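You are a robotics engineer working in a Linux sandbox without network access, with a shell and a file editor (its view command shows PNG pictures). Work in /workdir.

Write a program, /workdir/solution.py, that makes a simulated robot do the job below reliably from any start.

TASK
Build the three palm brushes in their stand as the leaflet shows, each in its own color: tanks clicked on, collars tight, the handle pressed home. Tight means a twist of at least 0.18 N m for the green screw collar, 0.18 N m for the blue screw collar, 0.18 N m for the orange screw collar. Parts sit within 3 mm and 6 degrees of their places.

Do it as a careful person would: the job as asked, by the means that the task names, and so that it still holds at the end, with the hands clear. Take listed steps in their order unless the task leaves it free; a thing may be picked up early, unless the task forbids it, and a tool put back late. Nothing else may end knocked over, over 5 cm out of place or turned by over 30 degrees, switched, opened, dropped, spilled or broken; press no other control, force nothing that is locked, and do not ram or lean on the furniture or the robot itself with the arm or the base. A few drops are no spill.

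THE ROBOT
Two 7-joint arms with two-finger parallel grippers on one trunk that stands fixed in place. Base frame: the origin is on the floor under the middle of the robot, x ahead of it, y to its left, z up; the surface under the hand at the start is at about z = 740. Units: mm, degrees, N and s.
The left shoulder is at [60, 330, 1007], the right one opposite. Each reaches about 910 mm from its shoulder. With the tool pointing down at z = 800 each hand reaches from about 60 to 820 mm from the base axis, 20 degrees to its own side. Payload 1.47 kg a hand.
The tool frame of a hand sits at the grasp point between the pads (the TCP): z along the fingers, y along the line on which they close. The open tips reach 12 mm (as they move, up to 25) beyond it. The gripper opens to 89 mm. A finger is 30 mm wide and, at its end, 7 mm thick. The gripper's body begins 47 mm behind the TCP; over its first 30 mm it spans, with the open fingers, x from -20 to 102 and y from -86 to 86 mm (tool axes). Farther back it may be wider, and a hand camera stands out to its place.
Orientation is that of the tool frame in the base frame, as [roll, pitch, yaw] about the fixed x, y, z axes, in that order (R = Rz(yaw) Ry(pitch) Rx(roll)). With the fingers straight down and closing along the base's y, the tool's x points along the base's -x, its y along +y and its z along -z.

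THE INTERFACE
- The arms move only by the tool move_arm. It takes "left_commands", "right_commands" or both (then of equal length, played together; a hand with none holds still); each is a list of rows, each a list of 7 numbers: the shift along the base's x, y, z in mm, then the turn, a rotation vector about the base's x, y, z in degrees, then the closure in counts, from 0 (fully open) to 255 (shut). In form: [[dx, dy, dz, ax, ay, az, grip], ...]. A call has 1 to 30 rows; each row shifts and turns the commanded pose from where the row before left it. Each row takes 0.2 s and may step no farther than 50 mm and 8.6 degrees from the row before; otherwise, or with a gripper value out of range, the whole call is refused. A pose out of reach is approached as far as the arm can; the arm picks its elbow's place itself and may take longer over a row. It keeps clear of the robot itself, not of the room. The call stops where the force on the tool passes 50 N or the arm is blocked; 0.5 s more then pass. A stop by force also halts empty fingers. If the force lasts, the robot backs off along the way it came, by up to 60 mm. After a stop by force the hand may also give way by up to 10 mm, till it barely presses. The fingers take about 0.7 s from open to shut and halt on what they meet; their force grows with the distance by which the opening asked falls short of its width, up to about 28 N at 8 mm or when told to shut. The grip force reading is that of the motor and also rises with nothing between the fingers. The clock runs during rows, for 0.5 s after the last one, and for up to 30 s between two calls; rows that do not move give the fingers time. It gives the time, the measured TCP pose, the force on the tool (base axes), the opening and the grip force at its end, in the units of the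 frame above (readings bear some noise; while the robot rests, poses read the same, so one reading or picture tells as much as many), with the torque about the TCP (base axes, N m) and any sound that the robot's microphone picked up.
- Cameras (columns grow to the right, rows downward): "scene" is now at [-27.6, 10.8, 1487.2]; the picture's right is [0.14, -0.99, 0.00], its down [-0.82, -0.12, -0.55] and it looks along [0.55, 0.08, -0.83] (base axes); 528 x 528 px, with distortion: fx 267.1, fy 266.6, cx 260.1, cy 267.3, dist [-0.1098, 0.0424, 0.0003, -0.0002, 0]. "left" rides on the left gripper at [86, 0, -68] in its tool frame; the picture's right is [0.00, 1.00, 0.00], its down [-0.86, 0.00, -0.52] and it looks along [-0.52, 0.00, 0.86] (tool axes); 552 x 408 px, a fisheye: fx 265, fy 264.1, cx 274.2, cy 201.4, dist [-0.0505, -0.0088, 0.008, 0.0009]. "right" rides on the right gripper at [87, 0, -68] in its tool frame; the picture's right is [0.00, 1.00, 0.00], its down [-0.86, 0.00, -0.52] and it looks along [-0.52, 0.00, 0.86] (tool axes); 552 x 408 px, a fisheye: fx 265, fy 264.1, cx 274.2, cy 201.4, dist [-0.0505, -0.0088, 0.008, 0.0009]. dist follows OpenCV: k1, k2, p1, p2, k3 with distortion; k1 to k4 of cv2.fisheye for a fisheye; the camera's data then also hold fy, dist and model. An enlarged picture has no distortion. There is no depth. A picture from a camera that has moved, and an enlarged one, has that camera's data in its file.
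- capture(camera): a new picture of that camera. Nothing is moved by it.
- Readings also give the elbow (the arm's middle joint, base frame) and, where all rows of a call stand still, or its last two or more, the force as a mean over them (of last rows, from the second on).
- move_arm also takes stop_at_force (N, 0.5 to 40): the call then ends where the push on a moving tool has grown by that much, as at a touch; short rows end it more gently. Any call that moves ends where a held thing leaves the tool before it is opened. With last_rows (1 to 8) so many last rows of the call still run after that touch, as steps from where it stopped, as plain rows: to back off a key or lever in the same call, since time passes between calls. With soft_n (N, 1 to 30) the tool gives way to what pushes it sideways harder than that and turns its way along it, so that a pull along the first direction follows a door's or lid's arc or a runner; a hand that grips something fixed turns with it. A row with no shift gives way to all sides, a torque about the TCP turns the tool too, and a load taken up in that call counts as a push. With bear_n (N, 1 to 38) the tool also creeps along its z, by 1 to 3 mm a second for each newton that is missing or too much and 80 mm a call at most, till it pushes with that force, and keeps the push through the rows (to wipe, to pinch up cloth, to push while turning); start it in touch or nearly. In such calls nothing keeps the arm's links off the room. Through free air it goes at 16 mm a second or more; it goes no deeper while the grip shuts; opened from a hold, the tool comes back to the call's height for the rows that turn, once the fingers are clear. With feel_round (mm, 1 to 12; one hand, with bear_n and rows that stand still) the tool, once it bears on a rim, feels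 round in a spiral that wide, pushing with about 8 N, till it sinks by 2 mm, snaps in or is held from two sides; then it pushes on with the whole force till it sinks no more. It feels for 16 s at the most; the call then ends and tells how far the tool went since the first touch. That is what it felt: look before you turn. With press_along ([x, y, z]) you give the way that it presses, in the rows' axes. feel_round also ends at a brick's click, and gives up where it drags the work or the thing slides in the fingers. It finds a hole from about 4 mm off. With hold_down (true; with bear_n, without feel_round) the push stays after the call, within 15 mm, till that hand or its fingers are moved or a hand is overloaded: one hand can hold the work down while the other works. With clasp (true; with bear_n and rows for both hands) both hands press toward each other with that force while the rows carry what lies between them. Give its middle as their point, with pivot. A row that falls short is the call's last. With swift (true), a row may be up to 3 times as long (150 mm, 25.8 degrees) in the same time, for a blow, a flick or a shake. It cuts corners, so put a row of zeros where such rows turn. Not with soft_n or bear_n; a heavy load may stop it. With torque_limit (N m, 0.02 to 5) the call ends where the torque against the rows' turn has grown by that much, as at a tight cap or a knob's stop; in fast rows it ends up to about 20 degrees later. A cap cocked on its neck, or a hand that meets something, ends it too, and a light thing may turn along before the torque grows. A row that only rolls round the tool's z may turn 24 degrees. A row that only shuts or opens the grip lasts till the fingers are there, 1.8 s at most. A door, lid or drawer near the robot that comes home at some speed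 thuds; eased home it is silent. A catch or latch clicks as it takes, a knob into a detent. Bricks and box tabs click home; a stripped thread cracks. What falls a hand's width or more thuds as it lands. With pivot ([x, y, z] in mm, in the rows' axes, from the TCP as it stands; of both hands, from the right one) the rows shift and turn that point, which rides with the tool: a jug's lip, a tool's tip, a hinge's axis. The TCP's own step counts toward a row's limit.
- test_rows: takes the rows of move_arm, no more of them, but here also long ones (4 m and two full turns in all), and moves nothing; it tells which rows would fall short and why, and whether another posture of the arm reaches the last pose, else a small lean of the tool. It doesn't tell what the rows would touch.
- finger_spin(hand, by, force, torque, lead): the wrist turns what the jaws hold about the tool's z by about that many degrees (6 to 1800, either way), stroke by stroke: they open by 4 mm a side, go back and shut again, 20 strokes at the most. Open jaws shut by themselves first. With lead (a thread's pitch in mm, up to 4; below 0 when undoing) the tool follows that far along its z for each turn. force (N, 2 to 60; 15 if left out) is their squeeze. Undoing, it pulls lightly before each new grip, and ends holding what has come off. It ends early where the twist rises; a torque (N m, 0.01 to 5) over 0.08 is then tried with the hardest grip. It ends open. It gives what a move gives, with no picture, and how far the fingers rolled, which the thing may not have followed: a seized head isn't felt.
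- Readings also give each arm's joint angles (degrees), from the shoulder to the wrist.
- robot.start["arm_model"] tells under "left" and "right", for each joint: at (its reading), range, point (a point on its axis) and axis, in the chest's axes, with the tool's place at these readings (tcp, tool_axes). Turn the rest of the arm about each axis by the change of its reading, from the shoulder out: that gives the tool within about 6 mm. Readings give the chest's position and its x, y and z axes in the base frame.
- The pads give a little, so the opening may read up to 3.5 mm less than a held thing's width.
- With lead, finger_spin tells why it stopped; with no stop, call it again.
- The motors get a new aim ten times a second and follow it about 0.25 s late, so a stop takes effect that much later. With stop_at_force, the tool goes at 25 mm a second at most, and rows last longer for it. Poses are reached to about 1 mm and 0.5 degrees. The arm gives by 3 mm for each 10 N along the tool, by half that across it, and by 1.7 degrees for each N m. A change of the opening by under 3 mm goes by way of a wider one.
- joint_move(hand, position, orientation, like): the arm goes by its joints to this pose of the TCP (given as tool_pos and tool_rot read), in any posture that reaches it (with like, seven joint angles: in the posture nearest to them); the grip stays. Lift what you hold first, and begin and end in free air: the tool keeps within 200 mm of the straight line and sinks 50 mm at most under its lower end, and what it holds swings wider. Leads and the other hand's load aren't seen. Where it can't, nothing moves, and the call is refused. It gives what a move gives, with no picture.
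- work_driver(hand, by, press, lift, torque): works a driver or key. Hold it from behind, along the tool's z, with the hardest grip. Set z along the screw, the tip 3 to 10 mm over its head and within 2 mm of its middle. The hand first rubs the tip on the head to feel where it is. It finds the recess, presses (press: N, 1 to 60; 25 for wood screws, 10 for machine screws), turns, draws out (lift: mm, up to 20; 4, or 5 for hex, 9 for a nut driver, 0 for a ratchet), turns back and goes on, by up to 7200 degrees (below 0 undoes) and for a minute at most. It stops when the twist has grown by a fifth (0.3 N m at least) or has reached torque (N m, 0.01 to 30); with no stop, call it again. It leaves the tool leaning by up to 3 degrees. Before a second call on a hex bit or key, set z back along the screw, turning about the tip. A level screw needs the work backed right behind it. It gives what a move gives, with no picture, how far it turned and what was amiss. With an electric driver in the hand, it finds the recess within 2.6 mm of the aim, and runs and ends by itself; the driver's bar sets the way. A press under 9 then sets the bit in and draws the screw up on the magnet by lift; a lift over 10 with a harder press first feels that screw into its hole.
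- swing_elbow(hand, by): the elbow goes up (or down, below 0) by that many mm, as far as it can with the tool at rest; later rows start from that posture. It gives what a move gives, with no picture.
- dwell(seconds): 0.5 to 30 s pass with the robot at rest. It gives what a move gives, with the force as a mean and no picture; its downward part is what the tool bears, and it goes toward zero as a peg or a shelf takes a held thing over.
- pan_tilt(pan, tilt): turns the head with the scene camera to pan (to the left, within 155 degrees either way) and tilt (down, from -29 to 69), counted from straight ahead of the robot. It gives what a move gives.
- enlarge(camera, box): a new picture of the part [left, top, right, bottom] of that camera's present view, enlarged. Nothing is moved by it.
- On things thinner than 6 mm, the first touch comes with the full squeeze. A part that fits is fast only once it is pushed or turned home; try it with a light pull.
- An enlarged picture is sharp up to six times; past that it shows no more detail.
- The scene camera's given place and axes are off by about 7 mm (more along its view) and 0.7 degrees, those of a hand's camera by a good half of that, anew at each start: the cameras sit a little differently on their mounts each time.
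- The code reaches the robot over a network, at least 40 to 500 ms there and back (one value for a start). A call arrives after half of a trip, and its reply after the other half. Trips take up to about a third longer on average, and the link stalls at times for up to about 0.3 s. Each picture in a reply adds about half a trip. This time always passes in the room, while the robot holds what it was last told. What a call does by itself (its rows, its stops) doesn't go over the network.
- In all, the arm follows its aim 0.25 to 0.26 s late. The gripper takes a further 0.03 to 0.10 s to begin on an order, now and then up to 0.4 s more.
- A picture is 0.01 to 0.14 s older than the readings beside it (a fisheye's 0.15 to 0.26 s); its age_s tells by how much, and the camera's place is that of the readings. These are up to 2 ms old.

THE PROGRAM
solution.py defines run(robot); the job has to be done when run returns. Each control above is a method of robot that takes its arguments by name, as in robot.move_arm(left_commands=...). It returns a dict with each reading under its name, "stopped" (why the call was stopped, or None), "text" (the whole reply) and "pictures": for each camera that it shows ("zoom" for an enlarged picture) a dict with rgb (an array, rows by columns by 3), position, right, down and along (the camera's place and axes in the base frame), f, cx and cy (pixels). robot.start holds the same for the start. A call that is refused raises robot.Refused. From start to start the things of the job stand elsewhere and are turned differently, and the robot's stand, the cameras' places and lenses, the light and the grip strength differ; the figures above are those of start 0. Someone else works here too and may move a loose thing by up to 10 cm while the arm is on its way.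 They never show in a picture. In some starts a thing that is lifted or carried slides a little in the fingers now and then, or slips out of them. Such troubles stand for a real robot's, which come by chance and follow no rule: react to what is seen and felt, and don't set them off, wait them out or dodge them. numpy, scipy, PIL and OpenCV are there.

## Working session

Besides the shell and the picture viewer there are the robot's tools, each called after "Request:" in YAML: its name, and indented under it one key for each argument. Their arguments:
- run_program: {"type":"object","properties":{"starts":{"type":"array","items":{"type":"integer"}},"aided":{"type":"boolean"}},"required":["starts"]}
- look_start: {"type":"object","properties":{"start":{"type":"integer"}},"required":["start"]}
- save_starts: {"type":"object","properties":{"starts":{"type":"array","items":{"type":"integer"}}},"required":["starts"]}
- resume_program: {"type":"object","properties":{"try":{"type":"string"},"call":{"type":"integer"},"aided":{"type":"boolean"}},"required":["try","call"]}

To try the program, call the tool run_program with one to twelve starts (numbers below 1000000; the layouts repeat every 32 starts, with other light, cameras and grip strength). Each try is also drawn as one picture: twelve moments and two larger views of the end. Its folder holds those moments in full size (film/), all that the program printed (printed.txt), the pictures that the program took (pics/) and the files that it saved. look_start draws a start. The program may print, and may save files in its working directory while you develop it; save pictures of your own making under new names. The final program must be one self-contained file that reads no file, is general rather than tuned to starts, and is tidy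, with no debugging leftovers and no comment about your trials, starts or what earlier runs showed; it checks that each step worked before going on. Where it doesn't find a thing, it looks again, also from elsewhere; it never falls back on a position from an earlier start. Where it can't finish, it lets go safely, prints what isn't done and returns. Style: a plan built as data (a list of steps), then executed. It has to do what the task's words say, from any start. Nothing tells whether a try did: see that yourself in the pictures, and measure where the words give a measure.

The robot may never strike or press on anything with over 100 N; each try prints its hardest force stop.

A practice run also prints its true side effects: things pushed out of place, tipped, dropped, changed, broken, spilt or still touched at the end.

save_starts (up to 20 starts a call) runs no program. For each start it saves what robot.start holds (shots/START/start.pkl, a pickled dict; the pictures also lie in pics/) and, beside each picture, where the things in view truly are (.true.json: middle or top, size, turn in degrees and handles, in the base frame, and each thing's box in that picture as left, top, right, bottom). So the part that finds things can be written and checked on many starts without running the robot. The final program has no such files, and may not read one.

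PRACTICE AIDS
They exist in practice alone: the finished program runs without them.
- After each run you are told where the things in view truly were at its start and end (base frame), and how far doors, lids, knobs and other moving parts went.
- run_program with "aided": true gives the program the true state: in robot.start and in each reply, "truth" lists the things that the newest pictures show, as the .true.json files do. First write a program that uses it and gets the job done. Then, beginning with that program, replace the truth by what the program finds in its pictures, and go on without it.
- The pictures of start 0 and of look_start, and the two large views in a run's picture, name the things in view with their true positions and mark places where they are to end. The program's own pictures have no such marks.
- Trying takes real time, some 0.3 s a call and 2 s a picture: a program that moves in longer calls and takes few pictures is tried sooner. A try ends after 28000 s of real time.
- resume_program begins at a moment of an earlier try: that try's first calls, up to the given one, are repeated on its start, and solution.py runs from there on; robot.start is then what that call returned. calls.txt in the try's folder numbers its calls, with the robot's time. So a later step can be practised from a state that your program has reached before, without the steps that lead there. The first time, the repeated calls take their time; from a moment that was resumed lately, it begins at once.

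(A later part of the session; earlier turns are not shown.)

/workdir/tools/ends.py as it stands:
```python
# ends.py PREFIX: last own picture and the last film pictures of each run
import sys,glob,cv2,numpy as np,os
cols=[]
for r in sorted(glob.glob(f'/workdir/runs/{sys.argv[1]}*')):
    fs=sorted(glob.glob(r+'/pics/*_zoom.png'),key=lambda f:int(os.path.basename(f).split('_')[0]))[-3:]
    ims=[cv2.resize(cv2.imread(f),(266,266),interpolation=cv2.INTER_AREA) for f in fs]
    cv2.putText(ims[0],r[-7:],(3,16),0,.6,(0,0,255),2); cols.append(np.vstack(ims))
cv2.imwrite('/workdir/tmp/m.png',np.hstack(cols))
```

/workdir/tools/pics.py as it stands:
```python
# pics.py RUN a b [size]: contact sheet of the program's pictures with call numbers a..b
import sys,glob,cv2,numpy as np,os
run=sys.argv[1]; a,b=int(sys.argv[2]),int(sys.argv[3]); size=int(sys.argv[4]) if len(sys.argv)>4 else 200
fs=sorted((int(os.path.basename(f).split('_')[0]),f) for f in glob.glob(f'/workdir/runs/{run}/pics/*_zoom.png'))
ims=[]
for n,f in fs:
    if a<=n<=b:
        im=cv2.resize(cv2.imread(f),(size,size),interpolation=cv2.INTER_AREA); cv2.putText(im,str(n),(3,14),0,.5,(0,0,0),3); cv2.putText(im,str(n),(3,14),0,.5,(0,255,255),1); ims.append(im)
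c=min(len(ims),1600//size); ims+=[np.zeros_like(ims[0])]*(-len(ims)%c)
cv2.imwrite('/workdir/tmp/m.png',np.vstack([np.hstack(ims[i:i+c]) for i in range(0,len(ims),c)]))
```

Request:
run_program:
  starts: [59,91,63,95,62,43]

```text
start 59: the program ran to its end; ended at 1249 s after 1002 calls; force stops 0; side effects: none; picture: runs/040_start59/film.png
truly, at the start (base frame, mm): green brush head middle [393.0, 248.0, 770.0], turned -38.0 degrees; soap valve middle [239.0, 16.0, 751.0], turned -52.0 degrees; soap plunger middle [255.0, 150.0, 760.0], turned 42.0 degrees; green push button middle [251.0, -238.0, 755.0], turned 20.0 degrees; blue brush head middle [500.0, 252.0, 770.0], turned -112.0 degrees; soap valve middle [261.0, -120.0, 753.0], turned -27.0 degrees; soap plunger middle [248.0, -81.0, 760.0], turned 135.0 degrees; blue push button middle [566.0, -74.0, 761.0], turned 169.0 degrees; orange brush head middle [289.0, 94.0, 770.0], turned 178.0 degrees; soap valve middle [305.0, 231.0, 763.0], turned -66.0 degrees; soap plunger middle [253.0, -25.0, 760.0], turned 127.0 degrees; orange push button middle [256.0, -325.0, 757.0], turned 42.0 degrees; green soap tank middle [366.0, -21.0, 776.0], turned -98.0 degrees; green screw collar middle [534.0, -409.0, 760.0], turned -3.0 degrees; blue soap tank middle [282.0, 308.0, 776.0], turned 40.0 degrees; blue screw collar middle [557.0, -237.0, 760.0], turned 162.0 degrees
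truly, at the end (base frame, mm): green brush head middle [459.0, 32.0, 780.0], turned -111.0 degrees; soap valve middle [460.0, 32.0, 793.0], turned -80.0 degrees; soap plunger middle [459.0, -140.0, 826.0], turned -91.0 degrees; green push button middle [460.0, 32.0, 849.0], turned -97.0 degrees; blue brush head middle [459.0, -56.0, 780.0], turned 140.0 degrees; soap valve middle [459.0, -56.0, 793.0], turned -72.0 degrees; soap plunger middle [460.0, -56.0, 826.0], turned 68.0 degrees; blue push button middle [459.0, -56.0, 849.0], turned 104.0 degrees; orange brush head middle [459.0, -140.0, 780.0], turned 90.0 degrees; soap valve middle [460.0, -140.0, 793.0], turned 178.0 degrees; soap plunger middle [460.0, 32.0, 826.0], turned 106.0 degrees; orange push button middle [460.0, -140.0, 849.0], turned 175.0 degrees; green soap tank middle [459.0, 32.0, 816.0], turned -141.0 degrees; green screw collar middle [459.0, 32.0, 838.0], turned 154.0 degrees; blue soap tank middle [459.0, -56.0, 816.0], turned -68.0 degrees; blue screw collar middle [459.0, -56.0, 838.0], turned -91.0 degrees
put in the valve of the orange brush: joint_move was refused: it found no way there; nothing moved
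put in the collar of the green brush: the right hand met something
All three brushes are built and the handle is home.

start 91: the program ran to its end; ended at 1076 s after 736 calls; force stops 0; side effects: none; picture: runs/040_start91/film.png
truly, at the start (base frame, mm): green brush head middle [393.0, 248.0, 770.0], turned -38.0 degrees; soap valve middle [239.0, 16.0, 751.0], turned -52.0 degrees; soap plunger middle [255.0, 150.0, 760.0], turned 42.0 degrees; green push button middle [251.0, -238.0, 755.0], turned 20.0 degrees; blue brush head middle [500.0, 252.0, 770.0], turned -112.0 degrees; soap valve middle [261.0, -120.0, 753.0], turned -27.0 degrees; soap plunger middle [248.0, -81.0, 760.0], turned 135.0 degrees; blue push button middle [566.0, -74.0, 761.0], turned 169.0 degrees; orange brush head middle [289.0, 94.0, 770.0], turned 178.0 degrees; soap valve middle [305.0, 231.0, 763.0], turned -66.0 degrees; soap plunger middle [253.0, -25.0, 760.0], turned 127.0 degrees; orange push button middle [256.0, -325.0, 757.0], turned 42.0 degrees; green soap tank middle [366.0, -21.0, 776.0], turned -98.0 degrees; green screw collar middle [534.0, -409.0, 760.0], turned -3.0 degrees; blue soap tank middle [282.0, 308.0, 776.0], turned 40.0 degrees; blue screw collar middle [557.0, -237.0, 760.0], turned 162.0 degrees
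truly, at the end (base frame, mm): green brush head middle [459.0, 30.0, 780.0], turned -125.0 degrees; soap valve middle [459.0, 30.0, 793.0], turned -91.0 degrees; soap plunger middle [457.0, -142.0, 826.0], turned -95.0 degrees; green push button middle [459.0, 30.0, 849.0], turned -9.0 degrees; blue brush head middle [458.0, -56.0, 780.0], turned 172.0 degrees; soap valve middle [459.0, -56.0, 793.0], turned -44.0 degrees; soap plunger middle [458.0, -56.0, 826.0], turned 90.0 degrees; blue push button middle [459.0, -56.0, 849.0], turned 100.0 degrees; orange brush head middle [458.0, -142.0, 780.0], turned 87.0 degrees; soap valve middle [457.0, -142.0, 793.0], turned 153.0 degrees; soap plunger middle [459.0, 30.0, 826.0], turned 90.0 degrees; orange push button middle [457.0, -142.0, 849.0], turned 49.0 degrees; green soap tank middle [459.0, 30.0, 816.0], turned -155.0 degrees; green screw collar middle [459.0, 30.0, 838.0], turned 140.0 degrees; blue soap tank middle [458.0, -56.0, 816.0], turned -46.0 degrees; blue screw collar middle [458.0, -56.0, 838.0], turned -67.0 degrees
All three brushes are built and the handle is home.

start 63: the program ran to its end; ended at 997 s after 686 calls; force stops 0; side effects: none; picture: runs/040_start63/film.png
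truly, at the start (base frame, mm): green brush head middle [533.0, 441.0, 767.0], turned -130.0 degrees; soap valve middle [416.0, -96.0, 763.0], turned 143.0 degrees; soap plunger middle [538.0, 166.0, 772.0], turned 113.0 degrees; green push button middle [447.0, -329.0, 761.0], turned 24.0 degrees; blue brush head middle [585.0, 342.0, 770.0], turned -91.0 degrees; soap valve middle [531.0, 75.0, 763.0], turned -40.0 degrees; soap plunger middle [418.0, -252.0, 772.0], turned 125.0 degrees; blue push button middle [534.0, -207.0, 761.0], turned -125.0 degrees; orange brush head middle [496.0, 321.0, 770.0], turned -62.0 degrees; soap valve middle [484.0, -145.0, 763.0], turned 70.0 degrees; soap plunger middle [852.0, -133.0, 749.0], turned 74.0 degrees; orange push button middle [706.0, -67.0, 761.0], turned 174.0 degrees; green soap tank middle [661.0, 428.0, 776.0], turned -66.0 degrees; green screw collar middle [652.0, -156.0, 760.0], turned 58.0 degrees; blue soap tank middle [706.0, 248.0, 776.0], turned -155.0 degrees; blue screw collar middle [519.0, -21.0, 760.0], turned -76.0 degrees
truly, at the end (base frame, mm): green brush head middle [609.0, 133.0, 780.0], turned 146.0 degrees; soap valve middle [608.0, -42.0, 793.0], turned 102.0 degrees; soap plunger middle [609.0, 132.0, 826.0], turned 61.0 degrees; green push button middle [609.0, 132.0, 849.0], turned 29.0 degrees; blue brush head middle [609.0, 45.0, 780.0], turned -173.0 degrees; soap valve middle [609.0, 132.0, 793.0], turned -83.0 degrees; blue push button middle [609.0, 45.0, 849.0], turned -164.0 degrees; orange brush head middle [608.0, -42.0, 780.0], turned -150.0 degrees; soap valve middle [609.0, 45.0, 793.0], turned 34.0 degrees; orange push button middle [608.0, -43.0, 849.0], turned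 118.0 degrees; green soap tank middle [609.0, 133.0, 816.0], turned -144.0 degrees; green screw collar middle [609.0, 133.0, 838.0], turned -158.0 degrees; blue soap tank middle [609.0, 45.0, 816.0], turned 122.0 degrees; blue screw collar middle [609.0, 45.0, 838.0], turned 41.0 degrees; orange soap tank middle [608.0, -42.0, 816.0], turned 90.0 degrees; orange screw collar middle [608.0, -42.0, 838.0], turned 146.0 degrees
put in the button of the green brush: the green button does not sit right
All three brushes are built and the handle is home.

start 95: the program ran to its end; ended at 1075 s after 726 calls; force stops 0; side effects: none; picture: runs/040_start95/film.png
truly, at the start (base frame, mm): green brush head middle [533.0, 441.0, 767.0], turned -130.0 degrees; soap valve middle [416.0, -96.0, 763.0], turned 143.0 degrees; soap plunger middle [538.0, 166.0, 772.0], turned 113.0 degrees; green push button middle [447.0, -329.0, 761.0], turned 24.0 degrees; blue brush head middle [585.0, 342.0, 770.0], turned -91.0 degrees; soap valve middle [531.0, 75.0, 763.0], turned -40.0 degrees; soap plunger middle [418.0, -252.0, 772.0], turned 125.0 degrees; blue push button middle [534.0, -207.0, 761.0], turned -125.0 degrees; orange brush head middle [496.0, 321.0, 770.0], turned -62.0 degrees; soap valve middle [484.0, -145.0, 763.0], turned 70.0 degrees; soap plunger middle [852.0, -133.0, 749.0], turned 74.0 degrees; orange push button middle [706.0, -67.0, 761.0], turned 174.0 degrees; green soap tank middle [661.0, 428.0, 776.0], turned -66.0 degrees; green screw collar middle [652.0, -156.0, 760.0], turned 58.0 degrees; blue soap tank middle [706.0, 248.0, 776.0], turned -155.0 degrees; blue screw collar middle [519.0, -21.0, 760.0], turned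 -76.0 degrees
truly, at the end (base frame, mm): green brush head middle [609.0, 130.0, 780.0], turned 147.0 degrees; soap valve middle [609.0, -42.0, 793.0], turned 102.0 degrees; soap plunger middle [609.0, 130.0, 826.0], turned 61.0 degrees; green push button middle [609.0, 130.0, 849.0], turned 29.0 degrees; blue brush head middle [608.0, 44.0, 780.0], turned 179.0 degrees; soap valve middle [609.0, 130.0, 793.0], turned -81.0 degrees; soap plunger middle [608.0, 45.0, 826.0], turned 78.0 degrees; blue push button middle [608.0, 44.0, 849.0], turned -173.0 degrees; orange brush head middle [608.0, -42.0, 780.0], turned -150.0 degrees; soap valve middle [607.0, 44.0, 793.0], turned 26.0 degrees; soap plunger middle [608.0, -41.0, 826.0], turned -69.0 degrees; orange push button middle [608.0, -41.0, 849.0], turned 116.0 degrees; green soap tank middle [609.0, 130.0, 816.0], turned -151.0 degrees; green screw collar middle [609.0, 130.0, 838.0], turned -155.0 degrees; blue soap tank middle [608.0, 44.0, 816.0], turned 114.0 degrees; blue screw collar middle [608.0, 44.0, 838.0], turned -72.0 degrees
All three brushes are built and the handle is home.

start 62: the program ran to its end; ended at 1194 s after 767 calls; force stops 0; side effects: none; picture: runs/040_start62/film.png
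truly, at the start (base frame, mm): green brush head middle [656.0, 438.0, 758.0], turned -47.0 degrees; soap valve middle [399.0, 166.0, 763.0], turned -112.0 degrees; soap plunger middle [393.0, 84.0, 772.0], turned -118.0 degrees; green push button middle [324.0, -180.0, 761.0], turned -13.0 degrees; blue brush head middle [644.0, 302.0, 765.0], turned -178.0 degrees; soap valve middle [676.0, 165.0, 747.0], turned -120.0 degrees; soap plunger middle [450.0, 291.0, 772.0], turned 16.0 degrees; blue push button middle [634.0, 0.0, 757.0], turned -171.0 degrees; orange brush head middle [527.0, 462.0, 770.0], turned -157.0 degrees; soap valve middle [444.0, 14.0, 763.0], turned 38.0 degrees; soap plunger middle [302.0, 231.0, 760.0], turned 40.0 degrees; orange push button middle [365.0, -237.0, 761.0], turned 61.0 degrees; green soap tank middle [624.0, 89.0, 776.0], turned 42.0 degrees; green screw collar middle [644.0, -177.0, 755.0], turned -74.0 degrees; blue soap tank middle [373.0, 333.0, 776.0], turned 145.0 degrees; blue screw collar middle [524.0, -104.0, 760.0], turned -128.0 degrees
truly, at the end (base frame, mm): green brush head middle [509.0, 182.0, 780.0], turned -158.0 degrees; soap valve middle [509.0, 182.0, 793.0], turned 169.0 degrees; soap plunger middle [507.0, 96.0, 826.0], turned 152.0 degrees; green push button middle [509.0, 182.0, 849.0], turned -70.0 degrees; blue brush head middle [507.0, 96.0, 780.0], turned 73.0 degrees; soap valve middle [510.0, 8.0, 793.0], turned -134.0 degrees; soap plunger middle [509.0, 182.0, 826.0], turned -86.0 degrees; blue push button middle [508.0, 96.0, 849.0], turned 123.0 degrees; orange brush head middle [510.0, 9.0, 780.0], turned 81.0 degrees; soap valve middle [507.0, 95.0, 793.0], turned -37.0 degrees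; soap plunger middle [509.0, 9.0, 826.0], turned -54.0 degrees; orange push button middle [510.0, 9.0, 849.0], turned 12.0 degrees; green soap tank middle [509.0, 182.0, 816.0], turned -24.0 degrees; green screw collar middle [509.0, 182.0, 838.0], turned 45.0 degrees; blue soap tank middle [507.0, 96.0, 816.0], turned 67.0 degrees; blue screw collar middle [507.0, 96.0, 838.0], turned -22.0 degrees
All three brushes are built and the handle is home.

start 43: the program ran to its end; ended at 1156 s after 811 calls; force stops 0; side effects: none; picture: runs/040_start43/film.png
truly, at the start (base frame, mm): green brush head middle [566.0, 113.0, 770.0], turned -91.0 degrees; soap valve middle [321.0, 377.0, 763.0], turned -170.0 degrees; soap plunger middle [279.0, -166.0, 772.0], turned 31.0 degrees; green push button middle [253.0, -230.0, 756.0], turned -33.0 degrees; blue brush head middle [374.0, 0.0, 770.0], turned -95.0 degrees; soap valve middle [589.0, 24.0, 747.0], turned 89.0 degrees; soap plunger middle [392.0, -246.0, 772.0], turned 59.0 degrees; blue push button middle [571.0, -331.0, 761.0], turned 15.0 degrees; orange brush head middle [279.0, 190.0, 770.0], turned 93.0 degrees; soap valve middle [283.0, -15.0, 763.0], turned -68.0 degrees; soap plunger middle [581.0, -147.0, 760.0], turned -88.0 degrees; orange push button middle [566.0, -63.0, 761.0], turned 112.0 degrees; green soap tank middle [384.0, 367.0, 776.0], turned -47.0 degrees; green screw collar middle [258.0, -114.0, 758.0], turned 92.0 degrees; blue soap tank middle [494.0, 475.0, 764.0], turned -65.0 degrees; blue screw collar middle [390.0, -188.0, 760.0], turned -75.0 degrees
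truly, at the end (base frame, mm): green brush head middle [459.0, 80.0, 780.0], turned -142.0 degrees; soap valve middle [459.0, -6.0, 793.0], turned 66.0 degrees; green push button middle [459.0, 80.0, 849.0], turned -159.0 degrees; blue brush head middle [459.0, -6.0, 780.0], turned -156.0 degrees; soap valve middle [459.0, -92.0, 793.0], turned -2.0 degrees; soap plunger middle [458.0, -92.0, 826.0], turned -37.0 degrees; blue push button middle [459.0, -6.0, 849.0], turned -1.0 degrees; orange brush head middle [459.0, -92.0, 780.0], turned -4.0 degrees; soap valve middle [459.0, 80.0, 793.0], turned -115.0 degrees; soap plunger middle [459.0, 80.0, 826.0], turned -130.0 degrees; orange push button middle [459.0, -92.0, 849.0], turned 44.0 degrees; green soap tank middle [459.0, 80.0, 816.0], turned -128.0 degrees; green screw collar middle [459.0, 80.0, 838.0], turned -165.0 degrees; blue soap tank middle [459.0, -6.0, 816.0], turned 23.0 degrees; blue screw collar middle [459.0, -6.0, 838.0], turned 66.0 degrees; orange soap tank middle [459.0, -92.0, 816.0], turned 41.0 degrees
All three brushes are built and the handle is home.
```

```bash
cd /workdir; cat tools/endcheck.py; timeout 300 python3 tools/endcheck.py 040; awk '{print $4}' runs/040_start59/calls.txt | sort | uniq -c; awk '{print $4}' runs/040_start59/calls.txt | uniq -c | awk '$1>15'; python3 tools/ends.py 040; cp tmp/m.png tmp/m1.png; python3 tools/pics.py 040_start63 390 500 260
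```

```text
import sys,glob,pickle,re,numpy as np
np.set_printoptions(precision=1,suppress=True,linewidth=200)
def pk(f):
    with open(f,'rb') as h:
        while True:
            try: yield pickle.load(h)
            except EOFError: return
for d in sorted(glob.glob('/workdir/runs/'+sys.argv[1]+'*')):
    T={}
    tw=[]
    for c in pk(d+'/calls.pkl'):
        if c['r'].get('truth'):
            for t in c['r']['truth']: T[t['name']]=(c['n'],t)
    st=[s for s in pk(d+'/states.pkl')][-1][1]['bench']; _,p,R=st['stand']
    out=[]
    for i,col in enumerate(st['order']):
        seat=p+R@[0,86*(1-i),0]
        for k in ('brush head','soap tank','push button','screw collar'):
            if f'{col} {k}' in T:
                t=T[f'{col} {k}'][1]; out.append(f"{col[0]}{k.split()[1][0]} {(np.array(t['centre'])-seat)[:2]}" + (f" t{t['tilt']}" if t['tilt']>1 else ''))
    print(d.split('/')[-1],p[:2],' '.join(out))
    102 enlarge
     11 joint_move
    522 move_arm
    366 test_rows
     16 test_rows
    213 test_rows
     21 move_arm
     18 move_arm
     17 move_arm
     18 move_arm
     19 move_armTraceback (most recent call last):
  File "/workdir/tools/endcheck.py", line 11, in <module>
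    for c in pk(d+'/calls.pkl'):
             ~~^^^^^^^^^^^^^^^^
  File "/workdir/tools/endcheck.py", line 4, in pk
    with open(f,'rb') as h:
         ~~~~^^^^^^^^
FileNotFoundError: [Errno 2] No such file or directory: '/workdir/runs/040_start43/calls.pkl'
```

View /workdir/tmp/m1.png

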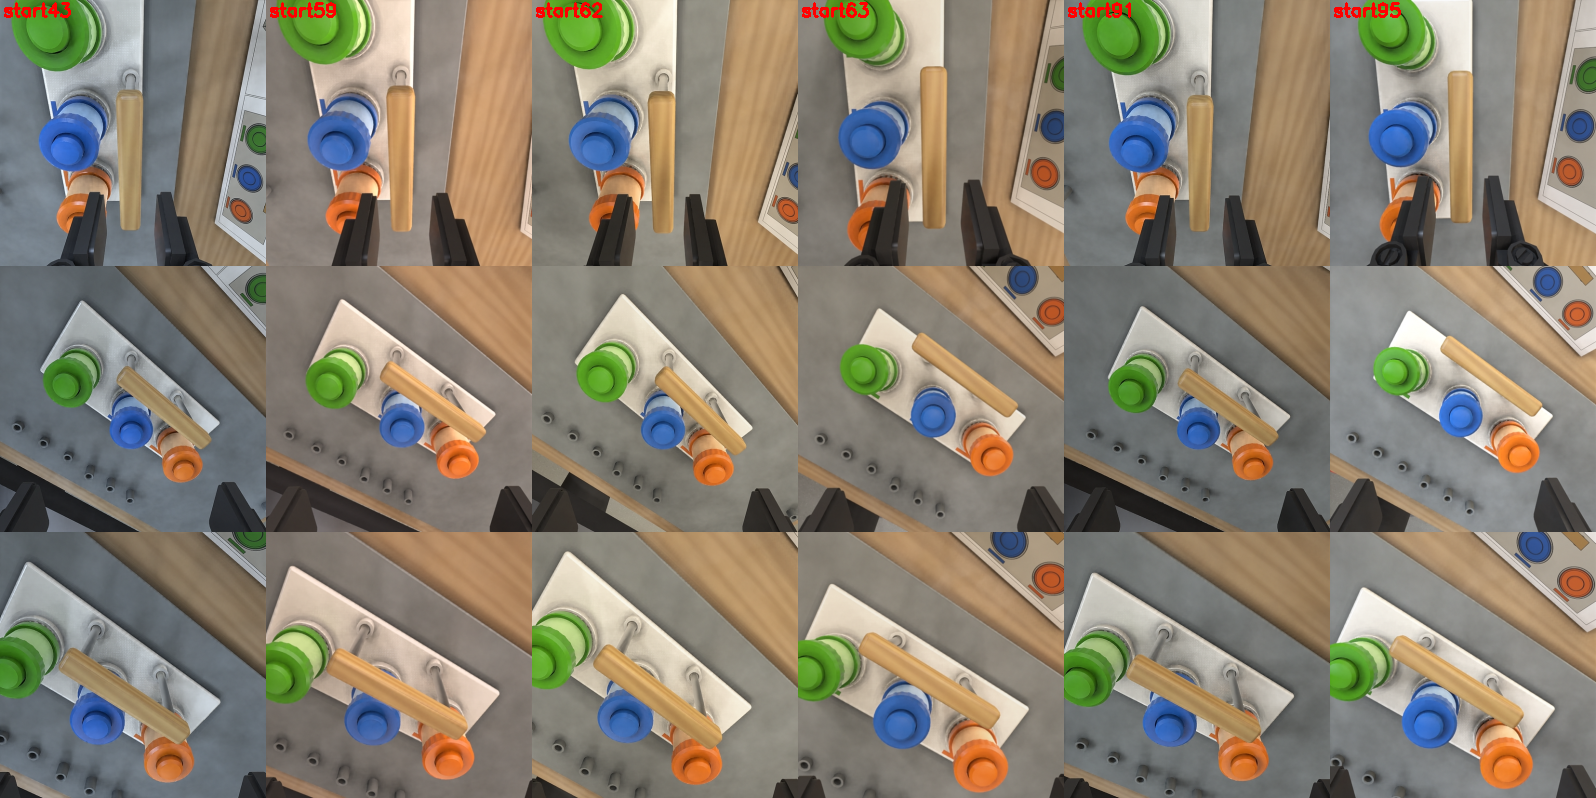

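View /workdir/tmp/m.png

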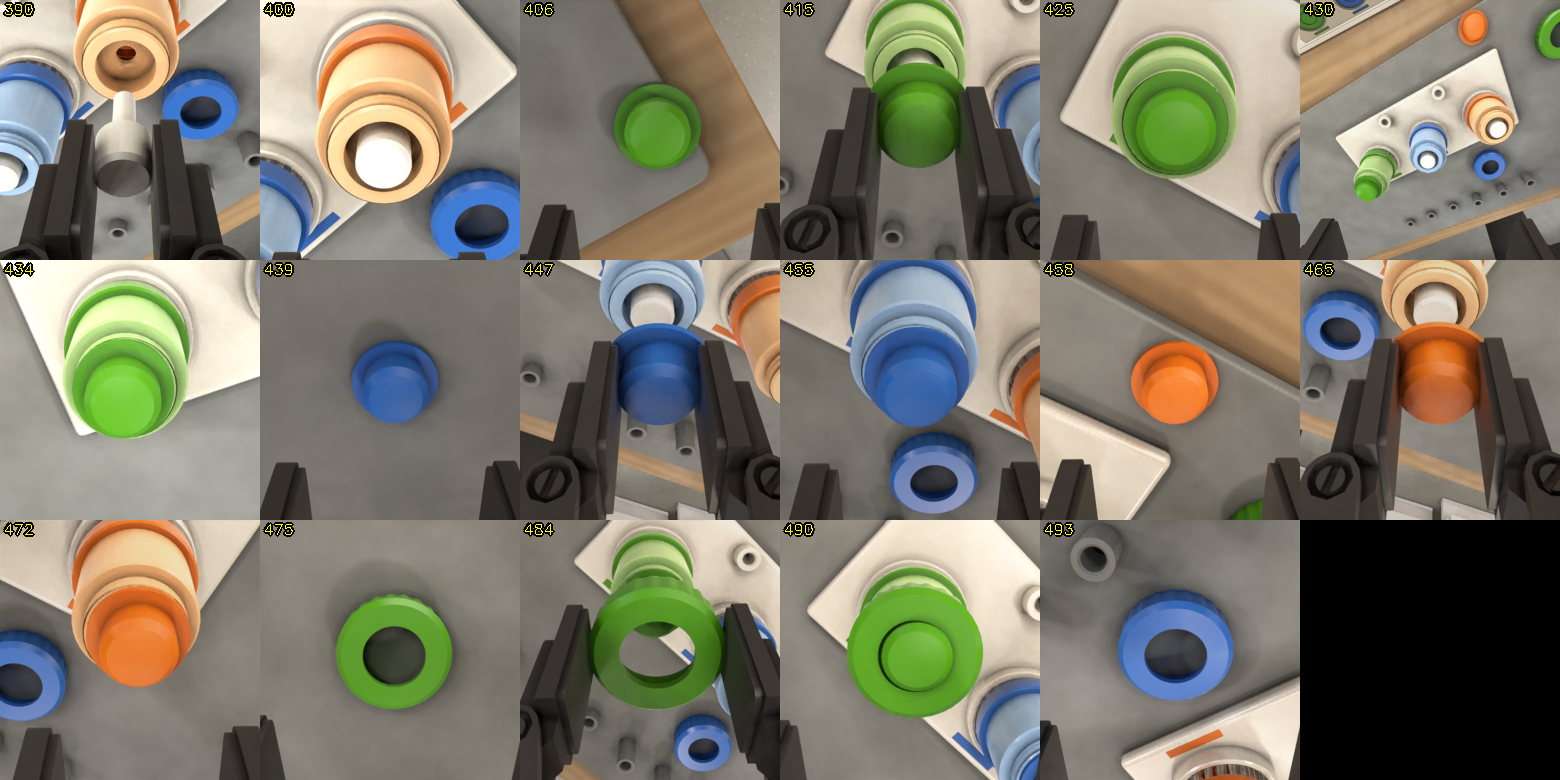

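Request:
run_program:
  starts: [320,321,322,323,324,325,326,327,328,329,330,332]

```text
start 320: the simulator could not run this start; take another

start 321: the simulator could not run this start; take another

start 322: the program did not end by itself; ended at 64 s after 71 calls; force stops 0; side effects: none; picture: runs/041_start322/film.png
truly, at the start (base frame, mm): green brush head middle [687.0, 363.0, 766.0], turned -76.0 degrees; soap valve middle [390.0, 142.0, 763.0], turned -15.0 degrees; soap plunger middle [461.0, 296.0, 772.0], turned 173.0 degrees; green push button middle [481.0, -297.0, 761.0], turned 12.0 degrees; blue brush head middle [449.0, 369.0, 770.0], turned -139.0 degrees; soap valve middle [536.0, -155.0, 763.0], turned -95.0 degrees; soap plunger middle [421.0, -352.0, 772.0], turned -177.0 degrees; blue push button middle [386.0, -50.0, 761.0], turned -11.0 degrees; orange brush head middle [470.0, 221.0, 770.0], turned 49.0 degrees; soap valve middle [385.0, 72.0, 763.0], turned -166.0 degrees; soap plunger middle [562.0, -187.0, 772.0], turned -94.0 degrees; orange push button middle [611.0, -244.0, 761.0], turned 14.0 degrees; green soap tank middle [576.0, 304.0, 776.0], turned -144.0 degrees; green screw collar middle [680.0, 14.0, 759.0], turned 81.0 degrees; blue soap tank middle [569.0, 378.0, 776.0], turned 109.0 degrees; blue screw collar middle [684.0, -184.0, 757.0], turned 161.0 degrees
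truly, at the end (base frame, mm): green brush head middle [687.0, 363.0, 766.0], turned -76.0 degrees; soap valve middle [390.0, 142.0, 763.0], turned -15.0 degrees; soap plunger middle [461.0, 296.0, 772.0], turned 173.0 degrees; green push button middle [481.0, -297.0, 761.0], turned 12.0 degrees; blue brush head middle [449.0, 369.0, 770.0], turned -139.0 degrees; soap valve middle [536.0, -155.0, 763.0], turned -95.0 degrees; soap plunger middle [421.0, -352.0, 772.0], turned -177.0 degrees; blue push button middle [386.0, -50.0, 761.0], turned -11.0 degrees; orange brush head middle [470.0, 221.0, 770.0], turned 49.0 degrees; soap valve middle [385.0, 72.0, 763.0], turned -166.0 degrees; soap plunger middle [562.0, -187.0, 772.0], turned -94.0 degrees; orange push button middle [611.0, -244.0, 761.0], turned 14.0 degrees; green soap tank middle [576.0, 304.0, 776.0], turned -144.0 degrees; green screw collar middle [680.0, 14.0, 759.0], turned 81.0 degrees; blue soap tank middle [569.0, 378.0, 776.0], turned 109.0 degrees; blue screw collar middle [684.0, -184.0, 757.0], turned 161.0 degrees

start 323: the simulator could not run this start; take another

start 324: the program ran to its end; ended at 1376 s after 700 calls; force stops 0; side effects: none; picture: runs/041_start324/film.png
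truly, at the start (base frame, mm): green brush head middle [416.0, 291.0, 770.0], turned 38.0 degrees; soap valve middle [445.0, -115.0, 763.0], turned 53.0 degrees; soap plunger middle [472.0, -51.0, 772.0], turned -24.0 degrees; green push button middle [683.0, -19.0, 757.0], turned -114.0 degrees; blue brush head middle [666.0, 158.0, 770.0], turned 84.0 degrees; soap valve middle [340.0, 445.0, 751.0], turned 54.0 degrees; soap plunger middle [443.0, -4.0, 772.0], turned -136.0 degrees; blue push button middle [481.0, -185.0, 761.0], turned 123.0 degrees; orange brush head middle [708.0, 354.0, 758.0], turned -107.0 degrees; soap valve middle [603.0, 277.0, 763.0], turned -19.0 degrees; soap plunger middle [355.0, 215.0, 760.0], turned -2.0 degrees; orange push button middle [671.0, -204.0, 761.0], turned 17.0 degrees; green soap tank middle [483.0, 455.0, 776.0], turned 96.0 degrees; green screw collar middle [589.0, -80.0, 760.0], turned -90.0 degrees; blue soap tank middle [415.0, 206.0, 776.0], turned -88.0 degrees; blue screw collar middle [382.0, 47.0, 760.0], turned -70.0 degrees
truly, at the end (base frame, mm): green brush head middle [560.0, 180.0, 780.0], turned -32.0 degrees; soap valve middle [560.0, 95.0, 793.0], turned 10.0 degrees; soap plunger middle [559.0, 9.0, 826.0], turned -68.0 degrees; green push button middle [559.0, 180.0, 849.0], turned 175.0 degrees; blue brush head middle [560.0, 95.0, 780.0], turned 18.0 degrees; soap valve middle [559.0, 9.0, 793.0], turned -55.0 degrees; soap plunger middle [560.0, 94.0, 826.0], turned 176.0 degrees; blue push button middle [560.0, 94.0, 849.0], turned 59.0 degrees; orange brush head middle [559.0, 9.0, 780.0], turned 164.0 degrees; soap valve middle [560.0, 180.0, 793.0], turned -100.0 degrees; soap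 plunger middle [559.0, 180.0, 826.0], turned -75.0 degrees; orange push button middle [560.0, 8.0, 849.0], turned -24.0 degrees; green soap tank middle [560.0, 180.0, 816.0], turned -4.0 degrees; green screw collar middle [560.0, 180.0, 838.0], turned 39.0 degrees; blue soap tank middle [560.0, 95.0, 816.0], turned -120.0 degrees; blue screw collar middle [560.0, 95.0, 838.0], turned 23.0 degrees
put in the button of the orange brush: the orange button does not sit right
All three brushes are built and the handle is home.

start 325: the simulator could not run this start; take another

start 326: the program ran to its end; ended at 1246 s after 689 calls; force stops 0; side effects: none; picture: runs/041_start326/film.png
truly, at the start (base frame, mm): green brush head middle [570.0, 245.0, 770.0], turned -90.0 degrees; soap valve middle [470.0, 390.0, 763.0], turned 131.0 degrees; soap plunger middle [538.0, 89.0, 772.0], turned -141.0 degrees; green push button middle [671.0, -321.0, 761.0], turned 33.0 degrees; blue brush head middle [502.0, -33.0, 770.0], turned 135.0 degrees; soap valve middle [394.0, 275.0, 751.0], turned -103.0 degrees; soap plunger middle [617.0, -266.0, 772.0], turned 156.0 degrees; blue push button middle [534.0, -135.0, 761.0], turned -33.0 degrees; orange brush head middle [715.0, 299.0, 770.0], turned -73.0 degrees; soap valve middle [724.0, -40.0, 763.0], turned -29.0 degrees; soap plunger middle [416.0, -41.0, 772.0], turned 47.0 degrees; orange push button middle [426.0, -322.0, 761.0], turned -100.0 degrees; green soap tank middle [424.0, 168.0, 776.0], turned -70.0 degrees; green screw collar middle [723.0, 113.0, 760.0], turned -155.0 degrees; blue soap tank middle [394.0, 395.0, 770.0], turned 62.0 degrees; blue screw collar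 middle [757.0, -270.0, 748.0], turned 159.0 degrees
truly, at the end (base frame, mm): green brush head middle [609.0, 131.0, 780.0], turned -156.0 degrees; soap valve middle [609.0, -41.0, 793.0], turned 29.0 degrees; soap plunger middle [609.0, 131.0, 826.0], turned -178.0 degrees; green push button middle [609.0, 131.0, 849.0], turned 172.0 degrees; blue brush head middle [609.0, 45.0, 780.0], turned 68.0 degrees; soap valve middle [610.0, 44.0, 793.0], turned 176.0 degrees; soap plunger middle [609.0, -41.0, 826.0], turned 135.0 degrees; blue push button middle [609.0, 44.0, 849.0], turned -87.0 degrees; orange brush head middle [609.0, -41.0, 780.0], turned -157.0 degrees; soap valve middle [609.0, 131.0, 793.0], turned -65.0 degrees; soap plunger middle [609.0, 44.0, 826.0], turned 10.0 degrees; orange push button middle [609.0, -42.0, 849.0], turned -156.0 degrees; green soap tank middle [609.0, 131.0, 816.0], turned -121.0 degrees; green screw collar middle [609.0, 131.0, 838.0], turned -41.0 degrees; blue soap tank middle [609.0, 45.0, 816.0], turned -82.0 degrees; blue screw collar middle [609.0, 45.0, 838.0], turned -54.0 degrees
All three brushes are built and the handle is home.

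start 327: the simulator could not run this start; take another

start 328: the simulator could not run this start; take another

start 329: the simulator could not run this start; take another

start 330: the program ran to its end; ended at 1194 s after 734 calls; force stops 0; side effects: none; picture: runs/041_start330/film.png
truly, at the start (base frame, mm): green brush head middle [369.0, -30.0, 770.0], turned 101.0 degrees; soap valve middle [312.0, 183.0, 763.0], turned -111.0 degrees; soap plunger middle [314.0, -238.0, 772.0], turned 138.0 degrees; green push button middle [369.0, -129.0, 761.0], turned -135.0 degrees; blue brush head middle [347.0, 238.0, 770.0], turned -82.0 degrees; soap valve middle [320.0, 303.0, 763.0], turned -78.0 degrees; soap plunger middle [246.0, -283.0, 760.0], turned 46.0 degrees; blue push button middle [250.0, -224.0, 755.0], turned -147.0 degrees; orange brush head middle [523.0, 129.0, 770.0], turned -160.0 degrees; soap valve middle [300.0, -292.0, 763.0], turned -88.0 degrees; soap plunger middle [258.0, 103.0, 760.0], turned -72.0 degrees; orange push button middle [258.0, -92.0, 758.0], turned 66.0 degrees; green soap tank middle [603.0, 277.0, 769.0], turned 18.0 degrees; green screw collar middle [304.0, -367.0, 760.0], turned -140.0 degrees; blue soap tank middle [463.0, 419.0, 764.0], turned -34.0 degrees; blue screw collar middle [488.0, -256.0, 760.0], turned -98.0 degrees
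truly, at the end (base frame, mm): green brush head middle [459.0, 30.0, 780.0], turned 45.0 degrees; soap valve middle [458.0, 29.0, 793.0], turned 153.0 degrees; soap plunger middle [459.0, -56.0, 826.0], turned 85.0 degrees; green push button middle [458.0, 30.0, 849.0], turned 171.0 degrees; blue brush head middle [459.0, -56.0, 780.0], turned 166.0 degrees; soap valve middle [459.0, -142.0, 793.0], turned 146.0 degrees; soap plunger middle [459.0, -142.0, 826.0], turned -24.0 degrees; blue push button middle [459.0, -56.0, 849.0], turned 164.0 degrees; orange brush head middle [459.0, -142.0, 780.0], turned 81.0 degrees; soap valve middle [459.0, -56.0, 793.0], turned -139.0 degrees; soap plunger middle [458.0, 30.0, 826.0], turned -30.0 degrees; orange push button middle [459.0, -141.0, 849.0], turned -72.0 degrees; green soap tank middle [459.0, 30.0, 816.0], turned -80.0 degrees; green screw collar middle [459.0, 30.0, 838.0], turned -12.0 degrees; blue soap tank middle [459.0, -56.0, 816.0], turned -43.0 degrees; blue screw collar middle [459.0, -56.0, 838.0], turned 6.0 degrees
All three brushes are built and the handle is home.

start 332: the simulator could not run this start; take another
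```

```bash
cd /workdir && cmp solution.py tmp/solution_040.py && echo same; ls runs | tail -20; ls runs/041_start322; cat runs/041_start322/printed.txt | tail -20; tail -8 runs/041_start322/calls.txt | cut -c1-300
```

```text
same
039_start1055
039_start1087
040_start43
040_start59
040_start62
040_start63
040_start91
040_start95
041_start320
041_start321
041_start322
041_start323
041_start324
041_start325
041_start326
041_start327
041_start328
041_start329
041_start330
041_start332
calls.txt
film
film.png
pics
printed.txt
solution.py
64 58.3 s test_rows
65 61.1 s move_arm
66 61.2 s enlarge
67 61.4 s enlarge
68 62.6 s enlarge
69 63.3 s enlarge
70 63.4 s enlarge
71 63.5 s enlarge
```

```bash
cd /workdir && python3 tools/ends.py 041; cat tools/ends.py
```

```text
# ends.py PREFIX: last own picture and the last film pictures of each run
import sys,glob,cv2,numpy as np,os
cols=[]
for r in sorted(glob.glob(f'/workdir/runs/{sys.argv[1]}*')):
    fs=sorted(glob.glob(r+'/pics/*_zoom.png'),key=lambda f:int(os.path.basename(f).split('_')[0]))[-3:]
    ims=[cv2.resize(cv2.imread(f),(266,266),interpolation=cv2.INTER_AREA) for f in fs]
    cv2.putText(ims[0],r[-7:],(3,16),0,.6,(0,0,255),2); cols.append(np.vstack(ims))
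cv2.imwrite('/workdir/tmp/m.png',np.hstack(cols))
```

View /workdir/tmp/m.png

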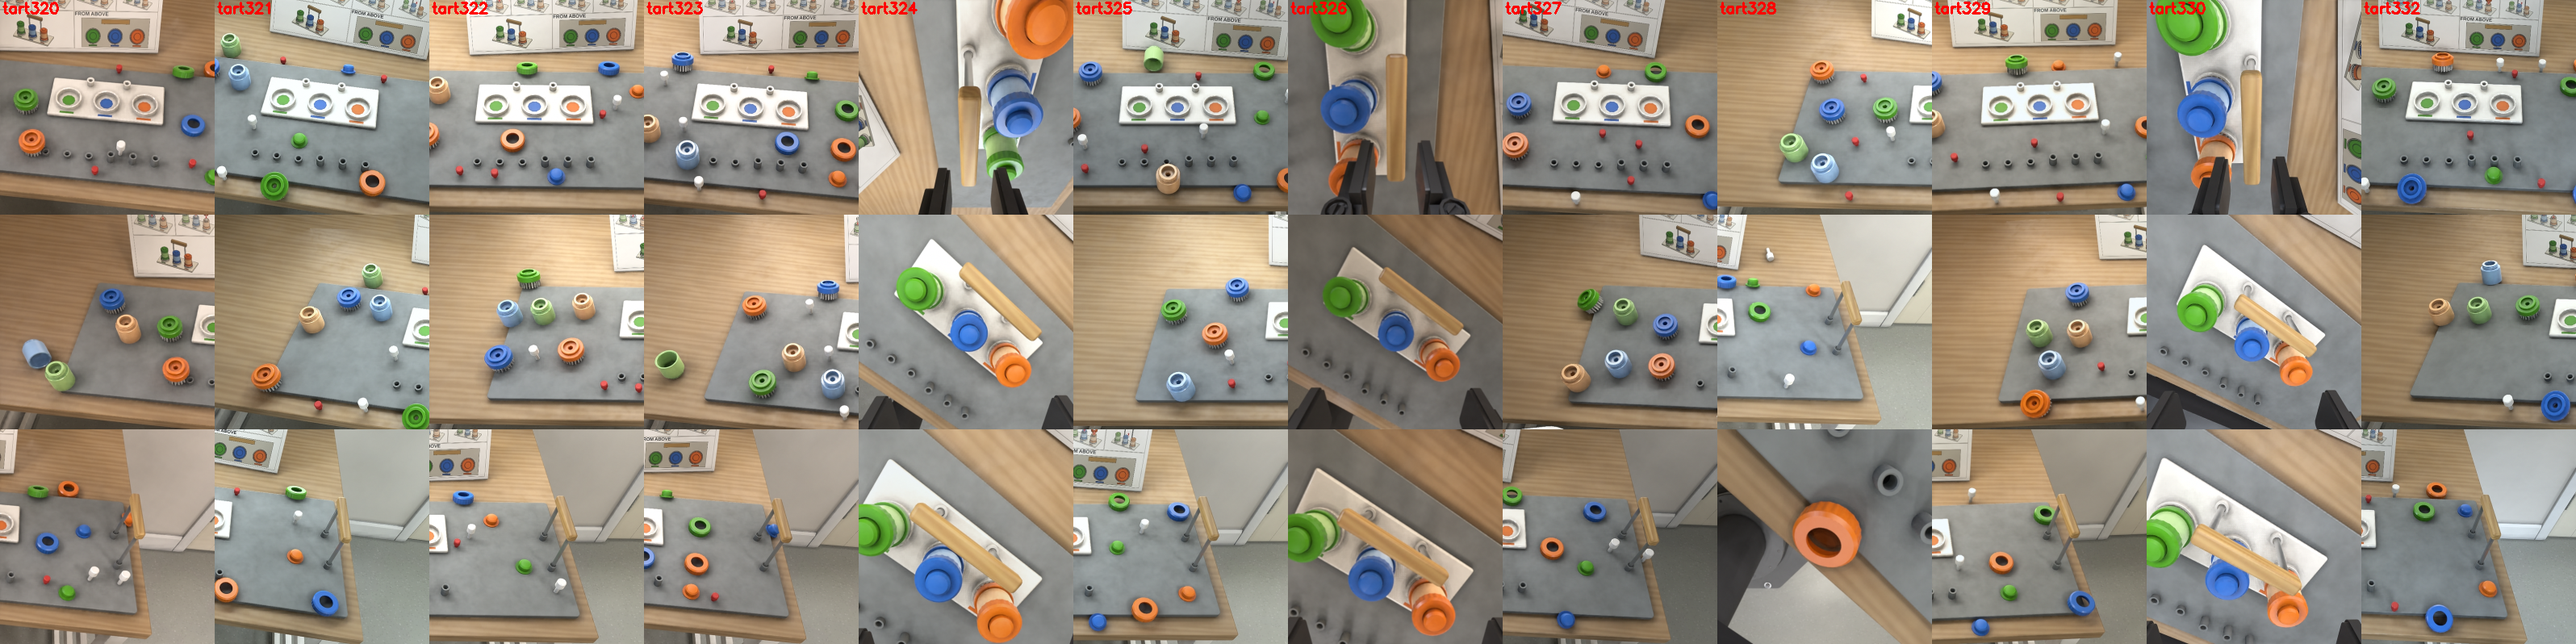

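```bash
cd /workdir && for r in runs/041_*; do echo $r $(ls $r | tr '\n' ' ') $(wc -l < $r/calls.txt 2>/dev/null) $(ls $r/pics 2>/dev/null | wc -l); done; df -h /workdir | tail -1; free -g | head -2; du -sh runs; nproc
```

```text
runs/041_start320 pics printed.txt solution.py 52
runs/041_start321 pics printed.txt solution.py 52
runs/041_start322 calls.txt film film.png pics printed.txt solution.py 71 52
runs/041_start323 pics printed.txt solution.py 52
runs/041_start324 calls.txt film film.png pics printed.txt solution.py 700 224
runs/041_start325 pics printed.txt solution.py 52
runs/041_start326 calls.txt film film.png pics printed.txt solution.py 689 218
runs/041_start327 pics printed.txt solution.py 52
runs/041_start328 pics printed.txt solution.py 54
runs/041_start329 pics printed.txt solution.py 52
runs/041_start330 calls.txt film film.png pics printed.txt solution.py 734 216
runs/041_start332 pics printed.txt solution.py 52
/dev/vda        252G  9.6G   72G  12% /
               total        used        free      shared  buff/cache   available
Mem:               3           0           3           0           0           3
8.1G	runs
2bash: runs/041_start320/calls.txt: No such file or directory
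bash: runs/041_start321/calls.txt: No such file or directory
bash: runs/041_start323/calls.txt: No such file or directory
bash: runs/041_start325/calls.txt: No such file or directory
bash: runs/041_start327/calls.txt: No such file or directory
bash: runs/041_start328/calls.txt: No such file or directory
bash: runs/041_start329/calls.txt: No such file or directory
bash: runs/041_start332/calls.txt: No such file or directory
```

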